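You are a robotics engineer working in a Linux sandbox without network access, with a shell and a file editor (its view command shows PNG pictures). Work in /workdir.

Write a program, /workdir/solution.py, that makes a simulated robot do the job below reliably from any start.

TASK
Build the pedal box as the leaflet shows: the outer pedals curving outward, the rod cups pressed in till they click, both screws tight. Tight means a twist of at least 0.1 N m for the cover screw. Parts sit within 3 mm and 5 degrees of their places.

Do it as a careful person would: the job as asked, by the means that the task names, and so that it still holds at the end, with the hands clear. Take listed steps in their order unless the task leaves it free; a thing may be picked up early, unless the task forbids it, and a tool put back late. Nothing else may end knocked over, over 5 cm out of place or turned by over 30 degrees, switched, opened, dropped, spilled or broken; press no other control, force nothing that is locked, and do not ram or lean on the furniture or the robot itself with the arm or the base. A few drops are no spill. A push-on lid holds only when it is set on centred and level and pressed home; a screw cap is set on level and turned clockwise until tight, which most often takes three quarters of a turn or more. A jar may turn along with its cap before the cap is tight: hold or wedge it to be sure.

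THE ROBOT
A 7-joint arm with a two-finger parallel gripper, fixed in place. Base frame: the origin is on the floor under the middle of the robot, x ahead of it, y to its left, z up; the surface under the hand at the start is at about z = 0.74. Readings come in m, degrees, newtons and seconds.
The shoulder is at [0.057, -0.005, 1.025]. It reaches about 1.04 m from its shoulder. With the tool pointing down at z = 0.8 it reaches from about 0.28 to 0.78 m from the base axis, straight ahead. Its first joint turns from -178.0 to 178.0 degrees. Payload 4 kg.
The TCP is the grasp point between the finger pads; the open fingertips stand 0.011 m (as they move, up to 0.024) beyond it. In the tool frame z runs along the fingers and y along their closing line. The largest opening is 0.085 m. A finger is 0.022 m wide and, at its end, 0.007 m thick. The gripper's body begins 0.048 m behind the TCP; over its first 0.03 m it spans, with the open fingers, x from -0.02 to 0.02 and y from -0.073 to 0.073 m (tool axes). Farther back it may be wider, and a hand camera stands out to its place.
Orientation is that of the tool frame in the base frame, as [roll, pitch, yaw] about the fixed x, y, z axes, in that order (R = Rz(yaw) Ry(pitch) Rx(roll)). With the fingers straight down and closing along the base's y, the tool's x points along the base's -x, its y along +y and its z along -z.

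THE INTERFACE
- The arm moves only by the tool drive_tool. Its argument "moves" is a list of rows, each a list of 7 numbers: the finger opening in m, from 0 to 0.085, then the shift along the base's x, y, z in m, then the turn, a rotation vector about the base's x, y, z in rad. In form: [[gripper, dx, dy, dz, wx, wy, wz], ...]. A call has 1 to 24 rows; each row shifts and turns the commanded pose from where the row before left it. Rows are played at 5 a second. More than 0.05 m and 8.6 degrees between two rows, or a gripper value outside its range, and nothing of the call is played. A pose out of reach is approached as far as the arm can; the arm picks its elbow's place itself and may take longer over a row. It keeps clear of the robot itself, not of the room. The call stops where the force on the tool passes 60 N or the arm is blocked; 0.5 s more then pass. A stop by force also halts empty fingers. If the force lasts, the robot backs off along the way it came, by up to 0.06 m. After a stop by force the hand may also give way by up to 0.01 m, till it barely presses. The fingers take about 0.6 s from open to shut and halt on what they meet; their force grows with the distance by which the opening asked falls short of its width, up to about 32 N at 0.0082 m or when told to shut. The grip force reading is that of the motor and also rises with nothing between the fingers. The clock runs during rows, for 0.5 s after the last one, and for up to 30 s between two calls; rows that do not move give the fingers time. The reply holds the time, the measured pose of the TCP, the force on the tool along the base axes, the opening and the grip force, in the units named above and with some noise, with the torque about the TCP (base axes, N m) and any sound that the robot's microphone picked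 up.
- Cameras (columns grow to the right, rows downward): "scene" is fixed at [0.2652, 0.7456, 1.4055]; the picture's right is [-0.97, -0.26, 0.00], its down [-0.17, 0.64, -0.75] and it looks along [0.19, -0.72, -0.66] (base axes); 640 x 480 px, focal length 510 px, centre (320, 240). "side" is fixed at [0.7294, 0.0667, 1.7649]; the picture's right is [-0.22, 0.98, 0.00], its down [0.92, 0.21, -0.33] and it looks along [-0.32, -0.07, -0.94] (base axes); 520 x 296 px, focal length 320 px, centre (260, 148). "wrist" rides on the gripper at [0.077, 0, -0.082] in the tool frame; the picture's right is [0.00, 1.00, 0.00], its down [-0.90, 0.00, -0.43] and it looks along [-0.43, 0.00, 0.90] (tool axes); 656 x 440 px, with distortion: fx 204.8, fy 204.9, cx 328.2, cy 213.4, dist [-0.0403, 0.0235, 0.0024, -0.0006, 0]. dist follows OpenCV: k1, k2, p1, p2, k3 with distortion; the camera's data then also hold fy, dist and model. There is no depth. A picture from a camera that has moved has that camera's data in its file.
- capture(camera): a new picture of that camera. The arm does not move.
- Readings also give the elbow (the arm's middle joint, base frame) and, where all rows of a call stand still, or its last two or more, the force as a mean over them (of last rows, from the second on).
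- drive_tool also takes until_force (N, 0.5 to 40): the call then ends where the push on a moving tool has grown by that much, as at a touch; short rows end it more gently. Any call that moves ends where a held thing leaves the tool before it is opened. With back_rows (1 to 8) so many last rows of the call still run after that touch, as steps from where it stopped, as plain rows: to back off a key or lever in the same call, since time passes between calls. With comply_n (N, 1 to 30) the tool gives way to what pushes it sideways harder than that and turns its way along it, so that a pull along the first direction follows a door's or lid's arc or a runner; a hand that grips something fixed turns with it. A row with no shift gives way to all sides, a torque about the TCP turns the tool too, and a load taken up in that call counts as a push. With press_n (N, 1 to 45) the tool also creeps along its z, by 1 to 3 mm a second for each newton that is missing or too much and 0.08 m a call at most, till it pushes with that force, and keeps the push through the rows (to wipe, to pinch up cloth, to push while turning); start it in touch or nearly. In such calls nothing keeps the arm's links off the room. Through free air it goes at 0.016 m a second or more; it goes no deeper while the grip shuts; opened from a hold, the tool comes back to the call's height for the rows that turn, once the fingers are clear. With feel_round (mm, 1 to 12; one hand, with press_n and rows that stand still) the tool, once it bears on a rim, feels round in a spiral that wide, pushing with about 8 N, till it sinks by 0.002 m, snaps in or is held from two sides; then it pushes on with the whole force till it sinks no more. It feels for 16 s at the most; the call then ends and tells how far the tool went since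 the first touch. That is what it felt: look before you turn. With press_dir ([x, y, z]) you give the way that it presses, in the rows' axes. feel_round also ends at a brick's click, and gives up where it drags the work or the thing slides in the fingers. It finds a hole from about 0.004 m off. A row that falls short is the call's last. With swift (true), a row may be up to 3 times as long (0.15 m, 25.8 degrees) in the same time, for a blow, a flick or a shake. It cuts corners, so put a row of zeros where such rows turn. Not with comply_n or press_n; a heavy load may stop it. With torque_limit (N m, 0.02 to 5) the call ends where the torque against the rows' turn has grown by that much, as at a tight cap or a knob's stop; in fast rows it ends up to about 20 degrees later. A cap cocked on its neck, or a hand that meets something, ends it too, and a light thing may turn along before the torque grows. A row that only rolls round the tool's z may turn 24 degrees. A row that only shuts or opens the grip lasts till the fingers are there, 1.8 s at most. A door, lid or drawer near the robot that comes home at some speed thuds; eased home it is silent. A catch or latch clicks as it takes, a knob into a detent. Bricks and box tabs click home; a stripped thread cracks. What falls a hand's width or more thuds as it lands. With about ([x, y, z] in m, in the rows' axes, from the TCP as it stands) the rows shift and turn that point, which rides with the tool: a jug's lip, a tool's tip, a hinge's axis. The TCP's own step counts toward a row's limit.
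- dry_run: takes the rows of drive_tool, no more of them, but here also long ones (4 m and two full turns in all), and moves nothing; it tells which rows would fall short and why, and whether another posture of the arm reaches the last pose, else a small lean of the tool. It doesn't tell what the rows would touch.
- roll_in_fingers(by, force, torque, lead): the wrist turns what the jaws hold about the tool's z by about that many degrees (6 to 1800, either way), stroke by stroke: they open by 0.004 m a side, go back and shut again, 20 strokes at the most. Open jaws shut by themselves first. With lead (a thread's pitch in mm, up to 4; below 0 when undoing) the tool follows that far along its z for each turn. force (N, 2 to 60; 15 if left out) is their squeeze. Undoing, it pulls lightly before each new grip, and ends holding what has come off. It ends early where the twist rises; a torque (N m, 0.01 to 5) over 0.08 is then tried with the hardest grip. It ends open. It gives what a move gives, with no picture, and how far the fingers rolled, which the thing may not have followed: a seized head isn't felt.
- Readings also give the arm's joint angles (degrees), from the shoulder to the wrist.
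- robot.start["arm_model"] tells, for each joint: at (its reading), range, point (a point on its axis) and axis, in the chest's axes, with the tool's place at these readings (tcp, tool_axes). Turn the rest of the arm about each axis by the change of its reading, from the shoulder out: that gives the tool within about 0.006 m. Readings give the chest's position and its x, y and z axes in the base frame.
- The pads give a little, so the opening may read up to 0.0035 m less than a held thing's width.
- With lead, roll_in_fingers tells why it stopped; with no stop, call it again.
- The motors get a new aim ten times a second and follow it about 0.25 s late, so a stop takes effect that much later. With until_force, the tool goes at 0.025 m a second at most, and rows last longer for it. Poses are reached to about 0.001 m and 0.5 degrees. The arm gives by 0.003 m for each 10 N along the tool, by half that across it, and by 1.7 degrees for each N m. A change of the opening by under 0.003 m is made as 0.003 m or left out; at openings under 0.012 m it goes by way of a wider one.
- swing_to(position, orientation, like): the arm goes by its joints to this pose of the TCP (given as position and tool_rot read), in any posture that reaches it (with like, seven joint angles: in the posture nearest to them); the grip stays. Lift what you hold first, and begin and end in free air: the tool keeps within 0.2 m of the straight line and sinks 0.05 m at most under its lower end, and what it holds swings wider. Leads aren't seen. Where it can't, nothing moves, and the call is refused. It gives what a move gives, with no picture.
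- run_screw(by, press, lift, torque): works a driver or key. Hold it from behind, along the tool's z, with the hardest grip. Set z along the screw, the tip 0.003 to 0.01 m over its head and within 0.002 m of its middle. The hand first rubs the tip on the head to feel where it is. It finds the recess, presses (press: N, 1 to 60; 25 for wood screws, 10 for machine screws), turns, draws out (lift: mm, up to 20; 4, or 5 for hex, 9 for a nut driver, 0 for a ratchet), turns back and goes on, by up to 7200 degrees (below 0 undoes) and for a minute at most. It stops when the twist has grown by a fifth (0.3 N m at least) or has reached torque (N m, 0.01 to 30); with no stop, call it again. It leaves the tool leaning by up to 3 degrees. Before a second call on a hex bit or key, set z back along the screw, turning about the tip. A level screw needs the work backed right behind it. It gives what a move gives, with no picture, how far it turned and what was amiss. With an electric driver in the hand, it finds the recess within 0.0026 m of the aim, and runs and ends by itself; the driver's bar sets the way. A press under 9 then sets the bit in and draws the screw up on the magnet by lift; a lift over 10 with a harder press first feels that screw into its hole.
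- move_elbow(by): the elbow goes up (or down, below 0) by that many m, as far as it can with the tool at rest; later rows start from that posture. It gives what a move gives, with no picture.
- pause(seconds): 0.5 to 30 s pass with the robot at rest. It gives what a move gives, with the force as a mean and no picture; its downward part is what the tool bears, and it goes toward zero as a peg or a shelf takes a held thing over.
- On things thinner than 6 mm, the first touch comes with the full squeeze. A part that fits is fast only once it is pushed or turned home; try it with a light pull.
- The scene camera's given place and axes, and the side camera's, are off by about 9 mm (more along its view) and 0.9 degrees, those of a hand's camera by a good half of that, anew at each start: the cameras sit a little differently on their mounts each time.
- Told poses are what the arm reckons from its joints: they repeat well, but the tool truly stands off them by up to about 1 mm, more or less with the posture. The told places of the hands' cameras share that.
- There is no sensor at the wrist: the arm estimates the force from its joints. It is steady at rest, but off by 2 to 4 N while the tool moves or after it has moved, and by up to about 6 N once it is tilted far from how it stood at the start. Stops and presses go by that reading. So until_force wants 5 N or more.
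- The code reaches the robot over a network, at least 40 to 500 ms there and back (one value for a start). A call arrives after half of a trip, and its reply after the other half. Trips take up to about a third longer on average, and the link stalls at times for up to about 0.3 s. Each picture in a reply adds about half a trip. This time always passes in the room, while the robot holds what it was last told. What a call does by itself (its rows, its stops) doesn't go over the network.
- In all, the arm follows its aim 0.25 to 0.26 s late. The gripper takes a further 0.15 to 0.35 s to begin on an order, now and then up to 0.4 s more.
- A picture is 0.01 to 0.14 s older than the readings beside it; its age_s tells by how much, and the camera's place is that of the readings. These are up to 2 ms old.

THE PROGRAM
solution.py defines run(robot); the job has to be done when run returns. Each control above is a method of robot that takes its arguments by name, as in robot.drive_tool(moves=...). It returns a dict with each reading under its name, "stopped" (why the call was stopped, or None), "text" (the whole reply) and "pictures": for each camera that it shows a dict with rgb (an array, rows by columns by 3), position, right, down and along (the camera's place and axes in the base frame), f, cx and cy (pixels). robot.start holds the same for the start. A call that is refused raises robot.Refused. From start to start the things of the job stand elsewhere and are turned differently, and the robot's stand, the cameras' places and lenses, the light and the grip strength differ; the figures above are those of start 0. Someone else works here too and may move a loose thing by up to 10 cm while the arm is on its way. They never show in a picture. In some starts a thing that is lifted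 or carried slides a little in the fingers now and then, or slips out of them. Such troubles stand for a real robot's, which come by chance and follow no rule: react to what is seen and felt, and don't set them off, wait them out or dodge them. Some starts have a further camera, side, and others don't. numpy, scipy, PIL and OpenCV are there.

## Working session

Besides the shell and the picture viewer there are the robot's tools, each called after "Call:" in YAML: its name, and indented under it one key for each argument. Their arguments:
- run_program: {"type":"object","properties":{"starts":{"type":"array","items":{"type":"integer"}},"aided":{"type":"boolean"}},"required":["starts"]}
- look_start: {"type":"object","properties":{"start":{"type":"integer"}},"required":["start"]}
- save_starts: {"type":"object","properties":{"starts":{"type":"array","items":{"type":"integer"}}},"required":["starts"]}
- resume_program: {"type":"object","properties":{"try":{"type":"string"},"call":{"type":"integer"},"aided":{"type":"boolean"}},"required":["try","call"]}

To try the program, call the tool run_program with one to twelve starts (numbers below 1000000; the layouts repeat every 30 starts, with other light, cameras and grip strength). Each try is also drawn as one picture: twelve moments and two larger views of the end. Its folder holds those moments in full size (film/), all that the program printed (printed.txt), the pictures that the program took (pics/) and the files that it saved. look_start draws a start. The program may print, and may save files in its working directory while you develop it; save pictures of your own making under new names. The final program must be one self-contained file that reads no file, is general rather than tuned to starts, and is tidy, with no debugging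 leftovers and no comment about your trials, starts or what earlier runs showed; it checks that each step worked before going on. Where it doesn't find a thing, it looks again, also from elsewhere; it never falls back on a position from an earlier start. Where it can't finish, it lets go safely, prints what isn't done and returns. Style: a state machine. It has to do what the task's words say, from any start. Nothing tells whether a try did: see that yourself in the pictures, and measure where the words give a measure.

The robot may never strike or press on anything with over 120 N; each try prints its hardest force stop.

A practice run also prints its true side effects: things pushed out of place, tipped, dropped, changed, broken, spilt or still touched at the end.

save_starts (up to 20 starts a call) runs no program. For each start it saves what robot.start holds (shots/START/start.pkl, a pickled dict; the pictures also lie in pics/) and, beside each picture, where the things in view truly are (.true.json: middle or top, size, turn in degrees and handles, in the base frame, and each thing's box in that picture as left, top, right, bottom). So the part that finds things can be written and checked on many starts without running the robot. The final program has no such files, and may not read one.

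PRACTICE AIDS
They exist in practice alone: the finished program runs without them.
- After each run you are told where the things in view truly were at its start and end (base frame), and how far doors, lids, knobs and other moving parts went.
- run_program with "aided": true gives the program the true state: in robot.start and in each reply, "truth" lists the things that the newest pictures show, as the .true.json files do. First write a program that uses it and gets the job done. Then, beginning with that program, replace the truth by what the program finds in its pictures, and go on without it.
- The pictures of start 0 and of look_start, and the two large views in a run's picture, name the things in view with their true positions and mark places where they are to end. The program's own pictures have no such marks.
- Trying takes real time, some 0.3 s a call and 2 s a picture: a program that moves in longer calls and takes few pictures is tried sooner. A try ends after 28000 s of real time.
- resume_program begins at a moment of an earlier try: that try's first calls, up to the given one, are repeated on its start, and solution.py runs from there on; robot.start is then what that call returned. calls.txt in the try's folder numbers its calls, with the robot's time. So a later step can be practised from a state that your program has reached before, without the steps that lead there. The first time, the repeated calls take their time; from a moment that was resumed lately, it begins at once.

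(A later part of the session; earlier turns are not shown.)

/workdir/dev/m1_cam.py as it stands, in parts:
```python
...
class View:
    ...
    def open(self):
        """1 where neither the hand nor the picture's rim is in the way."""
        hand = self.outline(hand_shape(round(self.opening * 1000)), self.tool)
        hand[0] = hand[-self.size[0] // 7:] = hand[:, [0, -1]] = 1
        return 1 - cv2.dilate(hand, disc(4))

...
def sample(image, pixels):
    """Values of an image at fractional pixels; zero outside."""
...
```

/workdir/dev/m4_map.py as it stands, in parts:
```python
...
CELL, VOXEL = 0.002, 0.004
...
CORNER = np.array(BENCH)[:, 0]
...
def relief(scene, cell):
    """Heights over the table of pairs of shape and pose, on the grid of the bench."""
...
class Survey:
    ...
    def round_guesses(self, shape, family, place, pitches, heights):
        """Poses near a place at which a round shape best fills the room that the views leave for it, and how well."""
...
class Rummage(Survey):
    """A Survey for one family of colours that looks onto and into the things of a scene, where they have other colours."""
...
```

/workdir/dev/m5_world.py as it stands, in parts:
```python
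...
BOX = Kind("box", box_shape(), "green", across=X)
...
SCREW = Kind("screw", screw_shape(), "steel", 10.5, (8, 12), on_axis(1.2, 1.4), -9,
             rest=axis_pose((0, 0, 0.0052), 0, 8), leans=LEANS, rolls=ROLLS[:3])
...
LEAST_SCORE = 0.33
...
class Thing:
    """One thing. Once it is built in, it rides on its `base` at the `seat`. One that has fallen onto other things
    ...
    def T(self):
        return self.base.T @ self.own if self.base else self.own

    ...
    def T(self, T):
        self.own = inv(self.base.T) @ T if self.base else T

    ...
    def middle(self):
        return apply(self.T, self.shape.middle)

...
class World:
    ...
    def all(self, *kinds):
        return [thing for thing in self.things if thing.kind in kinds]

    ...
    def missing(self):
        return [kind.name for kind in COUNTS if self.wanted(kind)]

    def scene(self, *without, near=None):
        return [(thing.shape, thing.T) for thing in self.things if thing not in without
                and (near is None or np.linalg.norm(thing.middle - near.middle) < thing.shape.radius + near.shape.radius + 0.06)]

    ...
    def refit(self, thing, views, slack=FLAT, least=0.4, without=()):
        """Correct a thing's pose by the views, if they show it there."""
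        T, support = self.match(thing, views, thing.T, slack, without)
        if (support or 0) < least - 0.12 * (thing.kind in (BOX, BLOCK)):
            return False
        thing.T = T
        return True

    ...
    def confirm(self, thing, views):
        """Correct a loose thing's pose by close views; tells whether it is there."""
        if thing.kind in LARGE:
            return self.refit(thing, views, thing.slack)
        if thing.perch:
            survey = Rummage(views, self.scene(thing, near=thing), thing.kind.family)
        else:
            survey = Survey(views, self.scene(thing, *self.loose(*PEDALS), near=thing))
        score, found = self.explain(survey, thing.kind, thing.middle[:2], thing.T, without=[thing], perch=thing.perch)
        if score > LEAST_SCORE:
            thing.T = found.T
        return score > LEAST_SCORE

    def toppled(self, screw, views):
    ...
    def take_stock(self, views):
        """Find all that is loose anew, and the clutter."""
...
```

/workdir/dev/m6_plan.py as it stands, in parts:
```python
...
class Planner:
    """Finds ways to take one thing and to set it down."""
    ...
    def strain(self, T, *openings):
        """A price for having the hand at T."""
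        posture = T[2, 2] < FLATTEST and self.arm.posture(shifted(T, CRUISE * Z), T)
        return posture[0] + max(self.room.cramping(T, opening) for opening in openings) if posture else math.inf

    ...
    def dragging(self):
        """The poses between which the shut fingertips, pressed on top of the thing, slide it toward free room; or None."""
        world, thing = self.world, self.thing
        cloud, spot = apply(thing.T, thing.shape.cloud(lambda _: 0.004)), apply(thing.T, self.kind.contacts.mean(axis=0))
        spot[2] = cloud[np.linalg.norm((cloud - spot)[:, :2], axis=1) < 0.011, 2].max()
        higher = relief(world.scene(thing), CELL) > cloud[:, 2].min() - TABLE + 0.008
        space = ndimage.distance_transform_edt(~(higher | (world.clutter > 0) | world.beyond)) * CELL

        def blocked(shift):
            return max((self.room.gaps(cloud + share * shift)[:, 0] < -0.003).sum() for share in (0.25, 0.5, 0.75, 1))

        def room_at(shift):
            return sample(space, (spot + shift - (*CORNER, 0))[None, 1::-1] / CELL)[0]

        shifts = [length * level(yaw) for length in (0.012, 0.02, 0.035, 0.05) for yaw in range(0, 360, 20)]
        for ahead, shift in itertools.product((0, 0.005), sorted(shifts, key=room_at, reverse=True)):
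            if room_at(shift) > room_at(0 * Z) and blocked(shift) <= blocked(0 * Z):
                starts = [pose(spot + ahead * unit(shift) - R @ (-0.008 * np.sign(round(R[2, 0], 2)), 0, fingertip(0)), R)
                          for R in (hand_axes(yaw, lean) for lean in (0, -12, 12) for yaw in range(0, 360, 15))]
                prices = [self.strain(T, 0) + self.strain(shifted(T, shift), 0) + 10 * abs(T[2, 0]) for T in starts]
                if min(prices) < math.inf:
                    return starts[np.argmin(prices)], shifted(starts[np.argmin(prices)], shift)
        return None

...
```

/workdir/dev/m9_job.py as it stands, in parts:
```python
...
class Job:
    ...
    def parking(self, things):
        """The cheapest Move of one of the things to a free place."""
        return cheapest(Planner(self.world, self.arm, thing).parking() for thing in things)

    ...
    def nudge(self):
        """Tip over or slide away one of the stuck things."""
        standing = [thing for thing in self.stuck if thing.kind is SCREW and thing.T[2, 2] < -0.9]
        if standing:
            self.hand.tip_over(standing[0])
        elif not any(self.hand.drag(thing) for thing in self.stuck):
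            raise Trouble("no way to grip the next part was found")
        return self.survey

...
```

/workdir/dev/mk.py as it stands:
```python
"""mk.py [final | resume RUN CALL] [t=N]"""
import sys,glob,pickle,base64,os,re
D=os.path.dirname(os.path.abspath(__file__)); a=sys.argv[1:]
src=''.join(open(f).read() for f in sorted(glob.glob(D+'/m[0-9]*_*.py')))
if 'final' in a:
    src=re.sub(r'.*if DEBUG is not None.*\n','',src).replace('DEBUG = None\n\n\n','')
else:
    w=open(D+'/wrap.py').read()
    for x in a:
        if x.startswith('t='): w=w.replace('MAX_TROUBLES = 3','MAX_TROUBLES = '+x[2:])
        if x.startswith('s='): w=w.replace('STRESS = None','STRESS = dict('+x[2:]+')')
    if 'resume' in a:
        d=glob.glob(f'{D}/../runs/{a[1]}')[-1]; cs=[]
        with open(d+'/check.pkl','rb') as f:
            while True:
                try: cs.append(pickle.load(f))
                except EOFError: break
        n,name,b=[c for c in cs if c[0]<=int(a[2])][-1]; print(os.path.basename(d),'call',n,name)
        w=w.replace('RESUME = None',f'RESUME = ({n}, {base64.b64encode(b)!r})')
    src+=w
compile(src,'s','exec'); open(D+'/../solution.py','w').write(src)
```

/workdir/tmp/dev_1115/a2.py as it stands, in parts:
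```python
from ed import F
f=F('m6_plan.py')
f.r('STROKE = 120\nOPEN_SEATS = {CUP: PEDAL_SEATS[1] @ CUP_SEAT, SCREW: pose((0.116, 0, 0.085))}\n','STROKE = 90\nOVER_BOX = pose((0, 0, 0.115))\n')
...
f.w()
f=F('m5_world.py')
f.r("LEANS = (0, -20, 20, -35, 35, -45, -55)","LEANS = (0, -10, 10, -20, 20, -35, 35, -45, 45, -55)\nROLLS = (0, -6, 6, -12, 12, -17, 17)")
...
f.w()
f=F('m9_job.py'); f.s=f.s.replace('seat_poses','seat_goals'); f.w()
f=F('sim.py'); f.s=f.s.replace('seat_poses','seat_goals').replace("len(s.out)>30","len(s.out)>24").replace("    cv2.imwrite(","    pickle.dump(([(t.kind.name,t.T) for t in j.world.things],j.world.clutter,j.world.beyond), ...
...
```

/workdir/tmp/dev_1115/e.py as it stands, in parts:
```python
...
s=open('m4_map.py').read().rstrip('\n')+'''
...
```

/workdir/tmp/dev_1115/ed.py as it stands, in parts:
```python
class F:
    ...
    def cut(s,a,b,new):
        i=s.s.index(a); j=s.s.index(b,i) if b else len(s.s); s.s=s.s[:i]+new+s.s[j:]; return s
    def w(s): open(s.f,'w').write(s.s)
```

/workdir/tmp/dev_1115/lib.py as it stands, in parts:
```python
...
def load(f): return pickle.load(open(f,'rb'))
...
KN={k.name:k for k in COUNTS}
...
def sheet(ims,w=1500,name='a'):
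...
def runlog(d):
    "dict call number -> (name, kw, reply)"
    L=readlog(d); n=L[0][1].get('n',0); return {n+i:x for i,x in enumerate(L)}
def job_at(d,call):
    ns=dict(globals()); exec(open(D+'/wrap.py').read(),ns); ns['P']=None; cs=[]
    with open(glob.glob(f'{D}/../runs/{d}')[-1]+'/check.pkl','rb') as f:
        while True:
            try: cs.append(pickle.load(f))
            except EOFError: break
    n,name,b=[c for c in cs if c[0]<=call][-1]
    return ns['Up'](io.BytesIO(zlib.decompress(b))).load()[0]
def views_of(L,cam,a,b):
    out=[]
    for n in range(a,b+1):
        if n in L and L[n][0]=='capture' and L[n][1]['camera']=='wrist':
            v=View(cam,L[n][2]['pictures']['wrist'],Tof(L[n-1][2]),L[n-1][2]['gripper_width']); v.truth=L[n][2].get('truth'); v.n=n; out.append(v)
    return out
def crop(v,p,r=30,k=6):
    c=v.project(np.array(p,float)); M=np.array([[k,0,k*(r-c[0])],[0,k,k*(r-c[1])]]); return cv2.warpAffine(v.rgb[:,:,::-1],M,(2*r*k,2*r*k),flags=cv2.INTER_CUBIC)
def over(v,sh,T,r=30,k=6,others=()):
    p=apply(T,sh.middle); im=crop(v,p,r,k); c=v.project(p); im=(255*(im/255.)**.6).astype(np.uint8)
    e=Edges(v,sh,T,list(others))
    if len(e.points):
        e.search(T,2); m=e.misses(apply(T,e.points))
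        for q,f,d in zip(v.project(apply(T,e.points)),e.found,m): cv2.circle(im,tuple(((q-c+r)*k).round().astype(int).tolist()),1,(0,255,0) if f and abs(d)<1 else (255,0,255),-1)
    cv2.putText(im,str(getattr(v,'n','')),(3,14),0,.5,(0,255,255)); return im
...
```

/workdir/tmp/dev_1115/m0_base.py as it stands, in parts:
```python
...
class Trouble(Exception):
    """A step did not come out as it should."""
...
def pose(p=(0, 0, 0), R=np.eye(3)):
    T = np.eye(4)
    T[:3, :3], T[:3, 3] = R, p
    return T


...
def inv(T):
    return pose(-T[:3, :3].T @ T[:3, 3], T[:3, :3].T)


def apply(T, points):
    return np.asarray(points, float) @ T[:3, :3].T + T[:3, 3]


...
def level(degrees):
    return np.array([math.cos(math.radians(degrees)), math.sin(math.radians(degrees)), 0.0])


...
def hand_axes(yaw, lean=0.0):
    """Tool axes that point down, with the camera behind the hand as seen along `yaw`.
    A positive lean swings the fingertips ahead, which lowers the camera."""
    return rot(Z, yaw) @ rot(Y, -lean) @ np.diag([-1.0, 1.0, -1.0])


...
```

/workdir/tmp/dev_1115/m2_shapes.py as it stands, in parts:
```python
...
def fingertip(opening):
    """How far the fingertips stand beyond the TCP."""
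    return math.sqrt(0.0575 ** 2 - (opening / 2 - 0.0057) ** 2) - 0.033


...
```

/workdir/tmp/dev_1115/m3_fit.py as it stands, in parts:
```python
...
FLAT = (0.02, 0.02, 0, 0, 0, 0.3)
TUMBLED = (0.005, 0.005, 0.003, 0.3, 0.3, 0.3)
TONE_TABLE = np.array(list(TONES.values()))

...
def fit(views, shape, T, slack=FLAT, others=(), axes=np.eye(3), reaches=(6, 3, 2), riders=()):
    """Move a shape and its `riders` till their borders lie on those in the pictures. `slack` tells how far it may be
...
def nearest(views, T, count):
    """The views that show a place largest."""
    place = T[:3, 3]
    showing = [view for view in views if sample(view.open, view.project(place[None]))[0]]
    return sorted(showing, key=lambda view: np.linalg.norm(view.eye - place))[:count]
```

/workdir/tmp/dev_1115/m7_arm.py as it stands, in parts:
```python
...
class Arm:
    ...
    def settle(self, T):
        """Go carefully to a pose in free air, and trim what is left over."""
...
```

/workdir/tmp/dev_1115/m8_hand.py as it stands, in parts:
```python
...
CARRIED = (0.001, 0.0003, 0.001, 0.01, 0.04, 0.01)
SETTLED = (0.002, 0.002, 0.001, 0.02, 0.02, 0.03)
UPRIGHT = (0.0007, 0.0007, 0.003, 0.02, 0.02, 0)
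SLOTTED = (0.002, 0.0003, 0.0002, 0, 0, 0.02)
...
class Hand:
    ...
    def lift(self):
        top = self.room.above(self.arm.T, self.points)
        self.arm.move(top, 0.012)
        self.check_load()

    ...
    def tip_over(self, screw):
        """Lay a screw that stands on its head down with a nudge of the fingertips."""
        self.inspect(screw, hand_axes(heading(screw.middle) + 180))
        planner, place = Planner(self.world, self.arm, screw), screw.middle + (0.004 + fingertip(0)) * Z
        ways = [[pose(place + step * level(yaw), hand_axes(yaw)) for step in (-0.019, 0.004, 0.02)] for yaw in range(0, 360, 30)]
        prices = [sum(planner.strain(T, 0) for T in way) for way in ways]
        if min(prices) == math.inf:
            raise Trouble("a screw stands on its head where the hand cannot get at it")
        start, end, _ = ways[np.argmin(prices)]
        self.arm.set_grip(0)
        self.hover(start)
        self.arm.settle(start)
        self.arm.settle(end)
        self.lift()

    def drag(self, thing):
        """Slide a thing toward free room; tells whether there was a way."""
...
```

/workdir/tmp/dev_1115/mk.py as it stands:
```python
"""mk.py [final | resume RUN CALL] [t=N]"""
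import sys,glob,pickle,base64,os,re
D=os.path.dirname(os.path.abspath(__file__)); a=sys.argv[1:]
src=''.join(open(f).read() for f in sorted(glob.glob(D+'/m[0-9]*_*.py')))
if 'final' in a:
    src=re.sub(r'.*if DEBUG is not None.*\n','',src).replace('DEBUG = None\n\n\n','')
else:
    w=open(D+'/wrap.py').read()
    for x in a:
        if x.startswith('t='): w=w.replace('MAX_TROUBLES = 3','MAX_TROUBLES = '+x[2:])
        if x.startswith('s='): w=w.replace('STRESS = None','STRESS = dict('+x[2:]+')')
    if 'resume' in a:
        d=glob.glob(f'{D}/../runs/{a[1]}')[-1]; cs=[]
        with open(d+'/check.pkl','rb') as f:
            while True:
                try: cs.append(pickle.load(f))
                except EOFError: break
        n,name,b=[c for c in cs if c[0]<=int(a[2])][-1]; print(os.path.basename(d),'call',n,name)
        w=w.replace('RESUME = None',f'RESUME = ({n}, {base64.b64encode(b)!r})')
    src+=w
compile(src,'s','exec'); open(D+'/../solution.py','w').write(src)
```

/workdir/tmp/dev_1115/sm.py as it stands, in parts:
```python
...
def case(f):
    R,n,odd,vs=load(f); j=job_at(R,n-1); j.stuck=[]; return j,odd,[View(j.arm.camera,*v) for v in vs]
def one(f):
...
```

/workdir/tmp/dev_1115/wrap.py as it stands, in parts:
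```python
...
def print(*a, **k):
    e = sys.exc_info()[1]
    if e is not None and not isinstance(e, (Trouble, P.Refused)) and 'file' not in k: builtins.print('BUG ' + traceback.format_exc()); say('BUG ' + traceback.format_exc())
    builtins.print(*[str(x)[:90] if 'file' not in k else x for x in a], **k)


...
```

Call:
run_program:
  starts: [152,154,158,159]
  aided: true

```text
start 152: the program ran to its end; ended at 2582 s after 1519 calls; force stops 0; side effects: none; picture: runs/039_start152/film.png
truly, at the start (base frame, m): pedal box middle [0.583, 0.066, 0.772], turned -91.0 degrees; felt buffer middle [0.461, -0.007, 0.749], turned 38.0 degrees; soft pedal middle [0.546, 0.427, 0.748], turned -93.0 degrees; felt buffer middle [0.656, -0.253, 0.749], turned -144.0 degrees; sostenuto pedal middle [0.541, 0.252, 0.747], turned -90.0 degrees; felt buffer middle [0.547, -0.269, 0.749], turned -76.0 degrees; sustain pedal middle [0.519, 0.311, 0.748], turned -90.0 degrees; pedal box cover middle [0.508, -0.15, 0.768], turned -3.0 degrees; rod cup middle [0.57, 0.285, 0.749], turned 105.0 degrees; rod cup middle [0.704, -0.124, 0.749], turned -101.0 degrees; rod cup middle [0.684, 0.244, 0.752], turned -3.0 degrees; cover screw middle [0.715, -0.07, 0.744], turned 167.0 degrees; cover screw middle [0.761, 0.163, 0.744], turned 169.0 degrees; hammer head middle [0.482, 0.538, 0.778], turned -180.0 degrees; hammer head middle [0.526, 0.538, 0.778], turned -180.0 degrees; hammer head middle [0.57, 0.538, 0.778], turned 180.0 degrees
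truly, at the end (base frame, m): pedal box middle [0.583, 0.066, 0.772], turned -91.0 degrees; felt buffer middle [0.539, 0.137, 0.759], turned -159.0 degrees; soft pedal middle [0.533, 0.143, 0.775], turned -91.0 degrees; felt buffer middle [0.537, -0.003, 0.759], turned 10.0 degrees; sostenuto pedal middle [0.532, 0.067, 0.775], turned -92.0 degrees; felt buffer middle [0.538, 0.067, 0.759], turned 105.0 degrees; sustain pedal middle [0.531, -0.008, 0.775], turned -91.0 degrees; pedal box cover middle [0.563, 0.067, 0.824], turned 89.0 degrees; rod cup middle [0.64, 0.135, 0.786], turned -178.0 degrees; rod cup middle [0.638, -0.004, 0.786], turned 100.0 degrees; rod cup middle [0.639, 0.064, 0.786], turned 101.0 degrees; cover screw middle [0.494, 0.116, 0.752], turned 122.0 degrees; cover screw middle [0.565, 0.182, 0.803], turned 71.0 degrees; parts block middle [0.708, 0.08, 0.751], turned -90.0 degrees; cross screwdriver middle [0.741, 0.324, 0.755], turned 84.0 degrees; leaflet middle [0.908, 0.118, 0.873], turned -90.0 degrees
fit_felt: the felt has slipped out of the fingers
fit_felt: the felt has slipped out of the fingers
fit_cup: the rod cup has slipped out of the fingers
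fit_screw: the screw has slipped out of the fingers
fit_screw: the screw has slipped out of the fingers
nudge: no way to grip the next part was found
nudge: no way to grip the next part was found
nudge: no way to grip the next part was found
nudge: no way to grip the next part was found
nudge: no way to grip the next part was found
Not done: 1 screws to set in, 1 screws to tighten

start 154: the program ran to its end; ended at 3653 s after 2013 calls; force stops 0; side effects: none; picture: runs/039_start154/film.png
truly, at the start (base frame, m): pedal box middle [0.542, 0.16, 0.772], turned -89.0 degrees; felt buffer middle [0.409, 0.213, 0.749], turned -93.0 degrees; soft pedal middle [0.476, 0.511, 0.748], turned -75.0 degrees; felt buffer middle [0.687, 0.01, 0.749], turned -166.0 degrees; sostenuto pedal middle [0.472, 0.346, 0.747], turned -88.0 degrees; felt buffer middle [0.657, -0.052, 0.749], turned 97.0 degrees; sustain pedal middle [0.469, 0.411, 0.748], turned -90.0 degrees; pedal box cover middle [0.483, -0.07, 0.768], turned 12.0 degrees; rod cup middle [0.61, 0.383, 0.752], turned -88.0 degrees; rod cup middle [0.675, -0.031, 0.749], turned -34.0 degrees; rod cup middle [0.669, -0.126, 0.749], turned -56.0 degrees; cover screw middle [0.396, 0.113, 0.744], turned 127.0 degrees; cover screw middle [0.722, 0.104, 0.744], turned -2.0 degrees; yellow plug middle [0.509, -0.279, 0.747], turned 0.0 degrees; red plug middle [0.47, -0.273, 0.747], turned 0.0 degrees; black plug middle [0.392, -0.261, 0.747], turned 0.0 degrees
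truly, at the end (base frame, m): pedal box middle [0.543, 0.16, 0.772], turned -89.0 degrees; felt buffer middle [0.498, 0.159, 0.759], turned -42.0 degrees; soft pedal middle [0.491, 0.235, 0.775], turned -88.0 degrees; felt buffer middle [0.496, 0.229, 0.759], turned -14.0 degrees; sostenuto pedal middle [0.492, 0.16, 0.775], turned -89.0 degrees; felt buffer middle [0.5, 0.089, 0.759], turned 136.0 degrees; sustain pedal middle [0.494, 0.084, 0.775], turned -89.0 degrees; pedal box cover middle [0.523, 0.16, 0.824], turned 91.0 degrees; rod cup middle [0.601, 0.091, 0.786], turned -177.0 degrees; rod cup middle [0.599, 0.161, 0.786], turned 59.0 degrees; rod cup middle [0.598, 0.233, 0.786], turned -179.0 degrees; cover screw middle [0.564, 0.113, 0.824], turned -101.0 degrees; cover screw middle [0.722, 0.104, 0.744], turned -2.0 degrees; parts block middle [0.658, 0.18, 0.751], turned -90.0 degrees; leaflet middle [0.864, 0.18, 0.873], turned -95.0 degrees; yellow plug middle [0.509, -0.279, 0.747], turned 0.0 degrees
fit_felt: the fingers did not close on the felt
fit_felt: the felt has slipped out of the fingers
fit_felt: the felt has slipped out of the fingers
fit_felt: the arm was stopped on its way (the held thing left the tool; the commanded pose
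fit_pedal: the sustain pedal has slipped out of the fingers
fit_cup: the rod cup has slipped out of the fingers
fit_cup: the rod cup has slipped out of the fingers
fit_cup: the rod cup does not go into its seat
fit_screw: the screw has slipped out of the fingers
fit_screw: the screw is not where it was seen
fit_screw: the screw is not where it was seen
fit_screw: the screw is not where it was seen
fit_screw: the screw is not where it was seen
fit_screw: the screw is not where it was seen
Not done: 2 screws to set in

start 158: the program ran to its end; ended at 2899 s after 1686 calls; force stops 0; side effects: none; picture: runs/039_start158/film.png
truly, at the start (base frame, m): pedal box middle [0.535, 0.03, 0.772], turned -90.0 degrees; felt buffer middle [0.38, 0.07, 0.749], turned 64.0 degrees; soft pedal middle [0.457, 0.339, 0.748], turned -91.0 degrees; felt buffer middle [0.709, 0.013, 0.749], turned 162.0 degrees; sostenuto pedal middle [0.491, 0.202, 0.747], turned -90.0 degrees; felt buffer middle [0.716, -0.131, 0.749], turned -92.0 degrees; sustain pedal middle [0.469, 0.261, 0.748], turned -90.0 degrees; pedal box cover middle [0.49, -0.239, 0.768], turned 35.0 degrees; rod cup middle [0.723, -0.007, 0.749], turned 97.0 degrees; rod cup middle [0.413, 0.195, 0.763], turned 146.0 degrees; rod cup middle [0.455, 0.333, 0.763], turned 131.0 degrees; cover screw middle [0.781, -0.214, 0.744], turned -21.0 degrees; cover screw middle [0.671, -0.153, 0.744], turned 10.0 degrees; parts block middle [0.658, 0.03, 0.751], turned -90.0 degrees
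truly, at the end (base frame, m): pedal box middle [0.535, 0.03, 0.772], turned -90.0 degrees; felt buffer middle [0.49, 0.101, 0.759], turned 154.0 degrees; soft pedal middle [0.484, 0.105, 0.775], turned -90.0 degrees; felt buffer middle [0.49, 0.03, 0.759], turned 75.0 degrees; sostenuto pedal middle [0.484, 0.031, 0.775], turned -90.0 degrees; felt buffer middle [0.49, -0.04, 0.759], turned 128.0 degrees; sustain pedal middle [0.484, -0.045, 0.775], turned -90.0 degrees; pedal box cover middle [0.515, 0.03, 0.824], turned 90.0 degrees; rod cup middle [0.591, 0.1, 0.786], turned -51.0 degrees; rod cup middle [0.591, 0.031, 0.786], turned 39.0 degrees; rod cup middle [0.591, -0.04, 0.786], turned -33.0 degrees; cover screw middle [0.515, 0.146, 0.803], turned 36.0 degrees; cross screwdriver middle [0.689, 0.284, 0.755], turned 98.0 degrees; parts block middle [0.658, 0.03, 0.751], turned -90.0 degrees; leaflet middle [0.862, 0.072, 0.873], turned -87.0 degrees; hammer head middle [0.608, 0.489, 0.778], turned -180.0 degrees
fit_felt: the felt has slipped out of the fingers
fit_felt: the felt has slipped out of the fingers
fit_pedal: the middle pedal has slipped out of the fingers
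fit_pedal: the hand was stopped short of its aim (stopped in row 10: the held thing left t
fit_cup: the rod cup has slipped out of the fingers
fit_screw: the screw has slipped out of the fingers
fit_screw: the screw has slipped out of the fingers
The pedal box is built.

start 159: the program ran to its end; ended at 5067 s after 2618 calls; force stops 0; side effects: none; picture: runs/039_start159/film.png
truly, at the start (base frame, m): pedal box middle [0.523, 0.081, 0.772], turned 24.0 degrees; felt buffer middle [0.768, 0.19, 0.749], turned 110.0 degrees; soft pedal middle [0.495, 0.449, 0.748], turned -79.0 degrees; felt buffer middle [0.757, -0.181, 0.749], turned -38.0 degrees; sostenuto pedal middle [0.527, 0.296, 0.747], turned -92.0 degrees; felt buffer middle [0.462, -0.231, 0.749], turned -90.0 degrees; sustain pedal middle [0.519, 0.361, 0.748], turned -90.0 degrees; pedal box cover middle [0.537, -0.109, 0.768], turned 2.0 degrees; rod cup middle [0.642, 0.238, 0.749], turned 150.0 degrees; rod cup middle [0.641, 0.358, 0.763], turned -108.0 degrees; rod cup middle [0.527, 0.269, 0.749], turned -12.0 degrees; cover screw middle [0.737, -0.07, 0.744], turned 18.0 degrees; cover screw middle [0.786, -0.094, 0.744], turned 127.0 degrees; parts block middle [0.708, 0.13, 0.751], turned -90.0 degrees; cross screwdriver middle [0.705, 0.381, 0.755], turned 79.0 degrees
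truly, at the end (base frame, m): pedal box middle [0.523, 0.081, 0.772], turned 24.0 degrees; felt buffer middle [0.541, 0.04, 0.759], turned -150.0 degrees; soft pedal middle [0.475, 0.004, 0.775], turned 24.0 degrees; felt buffer middle [0.605, 0.067, 0.759], turned 124.0 degrees; sostenuto pedal middle [0.543, 0.034, 0.775], turned 23.0 degrees; felt buffer middle [0.477, 0.011, 0.759], turned 151.0 degrees; sustain pedal middle [0.613, 0.064, 0.775], turned 23.0 degrees; pedal box cover middle [0.531, 0.062, 0.824], turned 24.0 degrees; rod cup middle [0.566, 0.16, 0.786], turned -7.0 degrees; rod cup middle [0.501, 0.132, 0.786], turned -75.0 degrees; rod cup middle [0.437, 0.104, 0.786], turned 67.0 degrees; cover screw middle [0.661, 0.019, 0.752], turned 62.0 degrees; parts block middle [0.708, 0.13, 0.751], turned -90.0 degrees; cross screwdriver middle [0.705, 0.381, 0.755], turned 79.0 degrees; black plug middle [0.442, -0.311, 0.747], turned 0.0 degrees; red plug middle [0.52, -0.323, 0.747], turned 0.0 degrees
fit_felt: the felt has slipped out of the fingers
fit_felt: the felt has slipped out of the fingers
fit_felt: the arm was stopped on its way (the held thing left the tool; the commanded pose
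fit_felt: the felt is not where it was seen
fit_felt: the felt is not where it was seen
free: the fingers did not close on the rod cup
fit_cup: the rod cup has slipped out of the fingers
nudge: no way to grip the next part was found
fit_cup: the arm was stopped on its way (the held thing left the tool; the commanded pose 
fit_screw: the screw has slipped out of the fingers
fit_screw: the screw has slipped out of the fingers
nudge: a screw stands on its head where the hand cannot get at it
nudge: a screw stands on its head where the hand cannot get at it
nudge: a screw stands on its head where the hand cannot get at it
nudge: the screw is not where it was seen
nudge: a screw stands on its head where the hand cannot get at it
nudge: a screw stands on its head where the hand cannot get at it
Not done: 2 screws to set in
```

```bash
cd /workdir/dev; for s in 152 154 159; do echo == $s; grep -n -E "DROP screw" ../runs/039_start$s/trace.txt | tail -1; tail -n 400 ../runs/039_start$s/trace.txt | awk '/DROP screw/{c=0; buf=""} {if(c<16){buf=buf "\n" substr($0,1,170)}; c++} END{print buf}'; done; python sm.py make '039_*'
```

```text
== 152
185:[1127 1809s] DROP screw at [0.565, 0.243, 0.878]

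[1127 1809s] DROP screw at [0.565, 0.243, 0.878]
[1128 1811s]    heard: thud
[1128 1811s] TROUBLE the screw has slipped out of the fingers
[1128 1811s] == recover
[1129 1812s] == survey
[1188 1901s] stock missing [] cpu 170
[1188 1901s] TAKE screw at [0.559, 0.257, 0.752] (60,0,0) c0/0
[1198 1920s]   confirm True moved[0.5, 0.2, 0.0] up1.00 err[-1, 1, 0] tilt0
[1208 1936s]   load 0.8 d[-0.8, -0.0, -0.2] r[0.0, 1.0, -0.0] err[0, 0, -1] tilt2
[1208 1936s]   took (60,0,0) w10.7 c0
[1214 1943s]   load 0.78 d[0.1, 0.1, -0.2] r[0.0, 1.7, -0.0] err[0, 0, 0] tilt2
[1214 1943s]   box 0.62 moved[-0.0, -0.2] err[-1, 0, 0] tilt0
[1217 1946s]   load 0.69 d[0.1, 0.0, -0.1] r[0.1, 1.6, -0.0] err[-1, 0, 0] tilt4
[1221 1952s]   lower -0.1 (59,4,0) F[-2.3, -0.4, 2.0]
[1229 1961s]   sits 0.57 d[0.1, 0.6, -1.4] err[0, 0, -1] tilt0
[1238 1977s]   box 0.67 moved[-0.1, -0.4] err[-1, 0, 0] tilt0
== 154
249:[1631 2933s] DROP screw at [0.556, 0.1, 0.876]

[1631 2933s] DROP screw at [0.556, 0.1, 0.876]
[1632 2935s] TROUBLE the screw has slipped out of the fingers
[1632 2935s] == recover
[1633 2936s] == survey
[1691 3033s] stock missing [] cpu 249
[1691 3033s] TAKE screw at [0.563, 0.113, 0.823] (285,-55,0) c2/4
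[1710 3085s]   confirm False moved[0.0, 0.0, 0.0] up1.00 err[-1, 0, -1] tilt0
[1710 3085s] TROUBLE the screw is not where it was seen
[1710 3085s] == recover
[1711 3087s] == survey
[1771 3183s] stock missing [] cpu 266
[1771 3183s] TAKE screw at [0.564, 0.113, 0.823] (285,-55,0) c2/4
[1790 3237s]   confirm False moved[0.0, 0.0, 0.0] up1.00 err[0, 0, -1] tilt0
[1790 3237s] TROUBLE the screw is not where it was seen
[1790 3237s] == recover
[1791 3240s] == survey
== 159
258:[1717 3305s] DROP screw at [0.654, 0.045, 0.878]

[1717 3305s] DROP screw at [0.654, 0.045, 0.878]
[1718 3307s] TROUBLE the screw has slipped out of the fingers
[1718 3307s] == recover
[1719 3308s] == survey
[1777 3408s] stock missing [] cpu 279
[1791 3442s]   confirm True moved[-0.3, -0.4, 0.0] up1.00 err[1, 0, 0] tilt0
[1800 3460s]   lower 0.4 (120,0,0) F[-0.1, -1.2, 0.2]
[1805 3470s]   DRAG screw True err[-4, 8, 8] tilt82
[1805 3470s] == survey
[1864 3576s] stock missing ['screw'] cpu 304
[1924 3701s] stock missing [] cpu 309
[1938 3741s]   confirm True moved[-0.1, -0.6, 0.0] up0.14 err[0, 0, 0] tilt82
[1944 3756s]   lower -0.5 (225,-12,0) F[-1.9, -0.7, 6.9]
[1949 3767s]   DRAG screw True err[-5, 3, -8] tilt180
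[1949 3767s] == survey
[2007 3870s] stock missing [] cpu 321
('039_start152', [240, 651, 1067, 1188, 1327])
('039_start154', [511, 1091, 1691, 1771])
('039_start158', [1248, 1336])
('039_start159', [141, 1131, 1317, 1777, 2007, 2079])
```

```bash
cd /workdir/dev; sed -n 203,222p ../runs/039_start152/trace.txt | cut -c1-150; cat > x1.py <<'EOF'
from sm import *
import lib
ims=[]
for f in ['039_152_1327','039_154_1691','039_159_1777']:
    j,odd,V=case(f'../tmp/sm_{f}.pkl'); w=j.world; w.take_stock(V); t=odd[0]; p=np.array(t['centre'])
    th=min(w.all(SCREW),key=lambda x:np.linalg.norm(x.middle-p)); B=w.one(BOX).T
    print(f,apply(inv(B),p),th.T[:3,2],th.perch,t['tilt'])
    pickle.dump(([(x.kind.name,x.T,x.perch) for x in w.things],w.clutter,w.beyond),open(f'../tmp/w_{f}.pkl','wb'))
    ims+=[crop(v,p,70,2) for v in nearest(V,pose(p),5)]
L=runlog('039_start154'); j=job_at('039_start154',1700); V=views_of(L,j.arm.camera,1692,1710); w=j.world; th=[s for s in w.all(SCREW) if s.perch][0]
ims+=[over(v,th.shape,th.T,35,4) for v in V]
sv=Rummage(V,w.scene(th,near=th),'steel'); g,fill=sv.round_guesses(SCREW.shape,'steel',th.middle[:2],(8,-90,90),np.add((.003,.014),th.perch)); print(fill,[x[2,2].round(2) for x in g],th.perch)
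print(fit(V,SCREW.shape,th.T,FLAT,w.scene(th,near=th),reaches=(3,2,2))[1])
sheet(ims,1420)
EOF
python x1.py
```

```text
[1251 2119s]   roll 720.0 z0.8364 F[-1.7, -1.0, 2.1]
[1256 2151s]    stop: the twist at the wrist rose to the torque asked for
[1256 2151s]   roll 160.0 z0.8367 F[-1.9, -1.0, 0.7]
[1264 2160s]   sits 0.53 d[-0.1, 0.4, -0.0] err[0, 1, 0] tilt0
[1266 2167s]   DRAG screw False err[-1, 0, 0] tilt0
[1266 2167s] TROUBLE no way to grip the next part was found
[1266 2167s] == recover
[1267 2168s] == survey
[1327 2261s] stock missing [] cpu 184
[1329 2270s]   DRAG screw False err[-1, 0, 0] tilt0
[1329 2270s] TROUBLE no way to grip the next part was found
[1329 2270s] == recover
[1330 2272s] == survey
[1390 2364s] stock missing [] cpu 192
[1392 2373s]   DRAG screw False err[-1, 0, 0] tilt0
[1392 2373s] TROUBLE no way to grip the next part was found
[1392 2373s] == recover
[1393 2374s] == survey
[1454 2469s] stock missing [] cpu 200
[1456 2478s]   DRAG screw False err[-1, 0, 0] tilt0
039_152_1327 [-0.048  -0.0694  0.012 ] [0. 0. 1.] 0 0
039_154_1691 [0.0473 0.0406 0.084 ] [0. 0. 1.] 0.07074653 0
039_159_1777 [ 0.0961 -0.0776  0.012 ] [0. 0. 1.] 0 0
0.3987549 [np.float64(0.14), np.float64(0.14), np.float64(0.14), np.float64(-1.0), np.float64(1.0), np.float64(0.14), np.float64(0.14), np.float64(0.14)] 0.07074653
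0.48990403502668906
```

View /workdir/tmp/a.png

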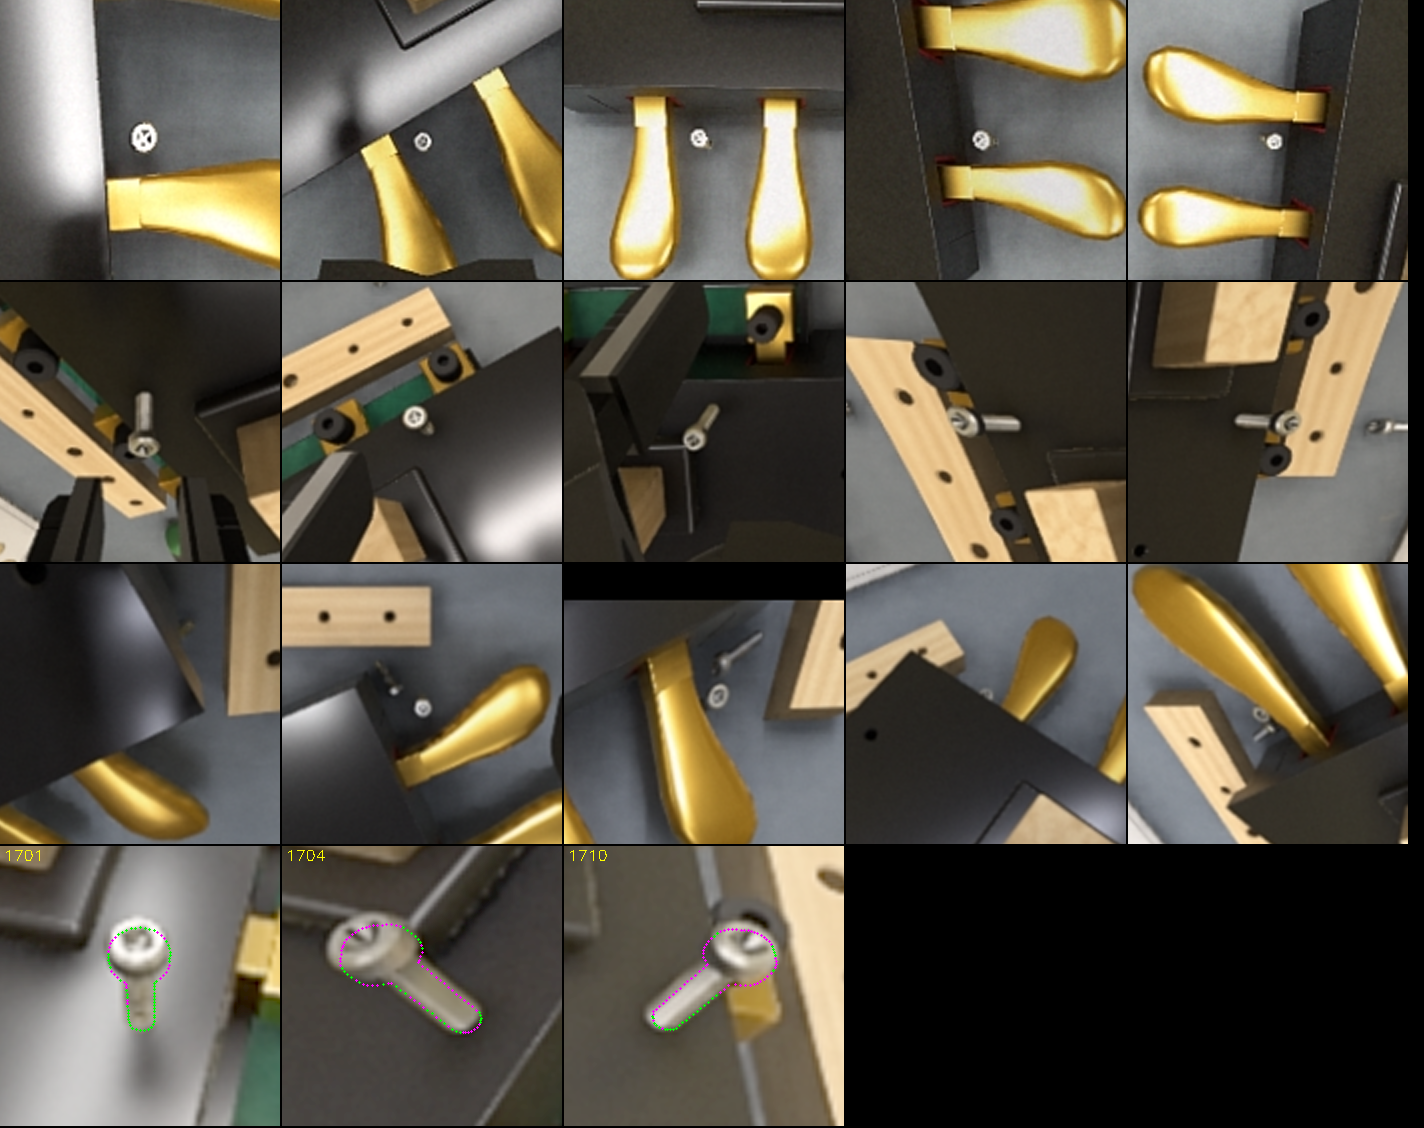

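```bash
cd /workdir/dev; cat > x1.py <<'EOF'
from sm import *
import lib
f='039_152_1327'
j,odd,V=case(f'../tmp/sm_{f}.pkl'); w=j.world; th_,w.clutter,w.beyond=load(f'../tmp/w_{f}.pkl'); w.things=[Thing(KN[n],T,p) for n,T,p in th_]; p=np.array(odd[0]['centre'])
th=min(w.all(SCREW),key=lambda x:np.linalg.norm(x.middle-p)); B=w.one(BOX).T
P=Planner(w,j.arm,th); spot=th.middle+.0125*Z
higher = relief(w.scene(th), CELL) > .008
space = ndimage.distance_transform_edt(~(higher | (w.clutter > 0) | w.beyond)) * CELL
ra=lambda s: sample(space, (spot + s - (*CORNER, 0))[None, 1::-1] / CELL)[0]
print(ra(0*Z),[(l,y,round(float(ra(l*level(y)))*1000)) for l in (.012,.02,.035,.05) for y in range(0,360,20) if ra(l*level(y))>ra(0*Z)])
for off in (0,.005,.008):
  for lean in (0,-12,12,-25,25):
    r=[]
    for yaw in range(0,360,15):
        R=hand_axes(yaw,lean); T=pose(spot+off*level(230)-R@(-0.008*np.sign(round(R[2,0],2)),0,fingertip(0)),R); r.append(P.strain(T,0))
    print(off,lean,min(r),np.argmin(r)*15)
EOF
python x1.py
```

```text
0.01175 [(0.012, 200, 16), (0.012, 220, 20), (0.012, 240, 21), (0.012, 260, 17), (0.012, 280, 13), (0.02, 200, 19), (0.02, 220, 23), (0.02, 240, 20), (0.02, 260, 18), (0.035, 200, 20), (0.05, 100, 15), (0.05, 200, 12)]
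0 0 inf 0
0 -12 inf 0
0 12 inf 0
0 -25 inf 0
0 25 inf 0
0.005 0 inf 0
0.005 -12 inf 0
0.005 12 inf 0
0.005 -25 14.925150489222922 180
0.005 25 15.06306338501118 0
0.008 0 14.261161794902879 180
0.008 -12 14.41060190429317 180
0.008 12 14.500373947958618 0
0.008 -25 5.979531983808115 180
0.008 25 6.118219482742881 0
```

```bash
cd /workdir/dev; cat > e.py <<'EOF'
from ed import F
f=F('m6_plan.py')
f.r('itertools.product((0, 0.005), sorted(shifts','itertools.product((0, 0.005, 0.008), sorted(shifts')
f.r('for lean in (0, -12, 12) for yaw in range(0, 360, 15))]','for lean in (0, -12, 12, -25, 25) for yaw in range(0, 360, 15))]')
f.w()
f=F('m5_world.py')
f.r('''            thing.T = found.T
        return score > LEAST_SCORE
''','''            thing.T = found.T
        return score > LEAST_SCORE or bool(thing.perch) and self.refit(thing, views, SETTLED, 0.45)
''')
f.w()
F('m3_fit.py').r('''TONE_TABLE =''','''SETTLED = (0.002, 0.002, 0.001, 0.02, 0.02, 0.03)
TONE_TABLE =''').w()
f=F('m8_hand.py')
f.r('SETTLED = (0.002, 0.002, 0.001, 0.02, 0.02, 0.03)\n','')
f.r('''        """Lay a screw that stands on its head down with a nudge of the fingertips."""
''','''        """Lay a standing screw down with a nudge of the fingertips; tells whether there was a way."""
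''')
f.r('''            raise Trouble("a screw stands on its head where the hand cannot get at it")
''','''            return False
''')
f.r('''        self.arm.settle(end)
        self.lift()
''','''        self.arm.settle(end)
        self.lift()
        return True
''')
f.w()
f=F('m9_job.py')
f.cut('        standing = [thing for thing in self.stuck','            raise Trouble("no way to grip','''        standing = [thing for thing in self.stuck if thing.kind is SCREW and thing.T[2, 2] < -0.9]
        if not (any(map(self.hand.tip_over, standing)) or any(map(self.hand.drag, self.stuck))):
''')
f.w()
EOF
python e.py; grep -n "tip_over" wrap.py; cat > x1.py <<'EOF'
from sm import *
import lib
for f in ['039_152_1327','039_159_2007','039_159_2079']:
    j,odd,V=case(f'../tmp/sm_{f}.pkl'); w=j.world; w.take_stock(V); p=np.array(odd[0]['centre'])
    th=min(w.all(SCREW),key=lambda x:np.linalg.norm(x.middle-p)); B=w.one(BOX).T
    P=Planner(w,j.arm,th); t0=time.time(); m=P.parking(); t1=time.time(); d=P.dragging()
    print(f,apply(inv(B),p),th.T[2,2],m and m.taking,d and [apply(inv(B),x[:3,3]) for x in d],t1-t0,time.time()-t1, w.missing(),[apply(inv(B),s.middle) for s in w.all(SCREW)])
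L=runlog('039_start154'); j=job_at('039_start154',1700); V=views_of(L,j.arm.camera,1692,1710); w=j.world; th=[s for s in w.all(SCREW) if s.perch][0]
print(w.confirm(th,V),th.middle,[t['centre'] for t in V[0].truth if t['name']=='cover screw'])
EOF
python x1.py
```

```text
039_152_1327 [-0.048  -0.0694  0.012 ] 1.0 None [array([-0.0448, -0.0771,  0.0498]), array([-0.0316, -0.0922,  0.0498])] 1.204042673110962 3.5404953956604004 [] [array([-0.1162, -0.0002,  0.0627]), array([-0.0482, -0.0704,  0.0122])]
039_159_2007 [ 0.1011 -0.0915  0.012 ] -0.9999999999999999 None [array([ 0.1039, -0.0903,  0.0499]), array([ 0.1402, -0.1247,  0.0499])] 1.1984891891479492 0.2554645538330078 [] [array([ 0.1013, -0.0913,  0.0123]), array([ 0.1197, -0.0627,  0.0041])]
039_159_2079 [ 0.101  -0.0916  0.012 ] -1.0 None [array([ 0.1005, -0.089 ,  0.0499]), array([ 0.1071, -0.079 ,  0.0499])] 1.2014167308807373 0.2565338611602783 ['screw'] [array([ 0.1015, -0.0916,  0.0123])]
True [0.5632 0.1136 0.8237] [[0.564, 0.113, 0.824], [0.722, 0.104, 0.744]]
```

```bash
cd /workdir/dev; python mk.py t=14; grep -n "^STRESS" ../solution.py
```

```text
2282:STRESS = None
```

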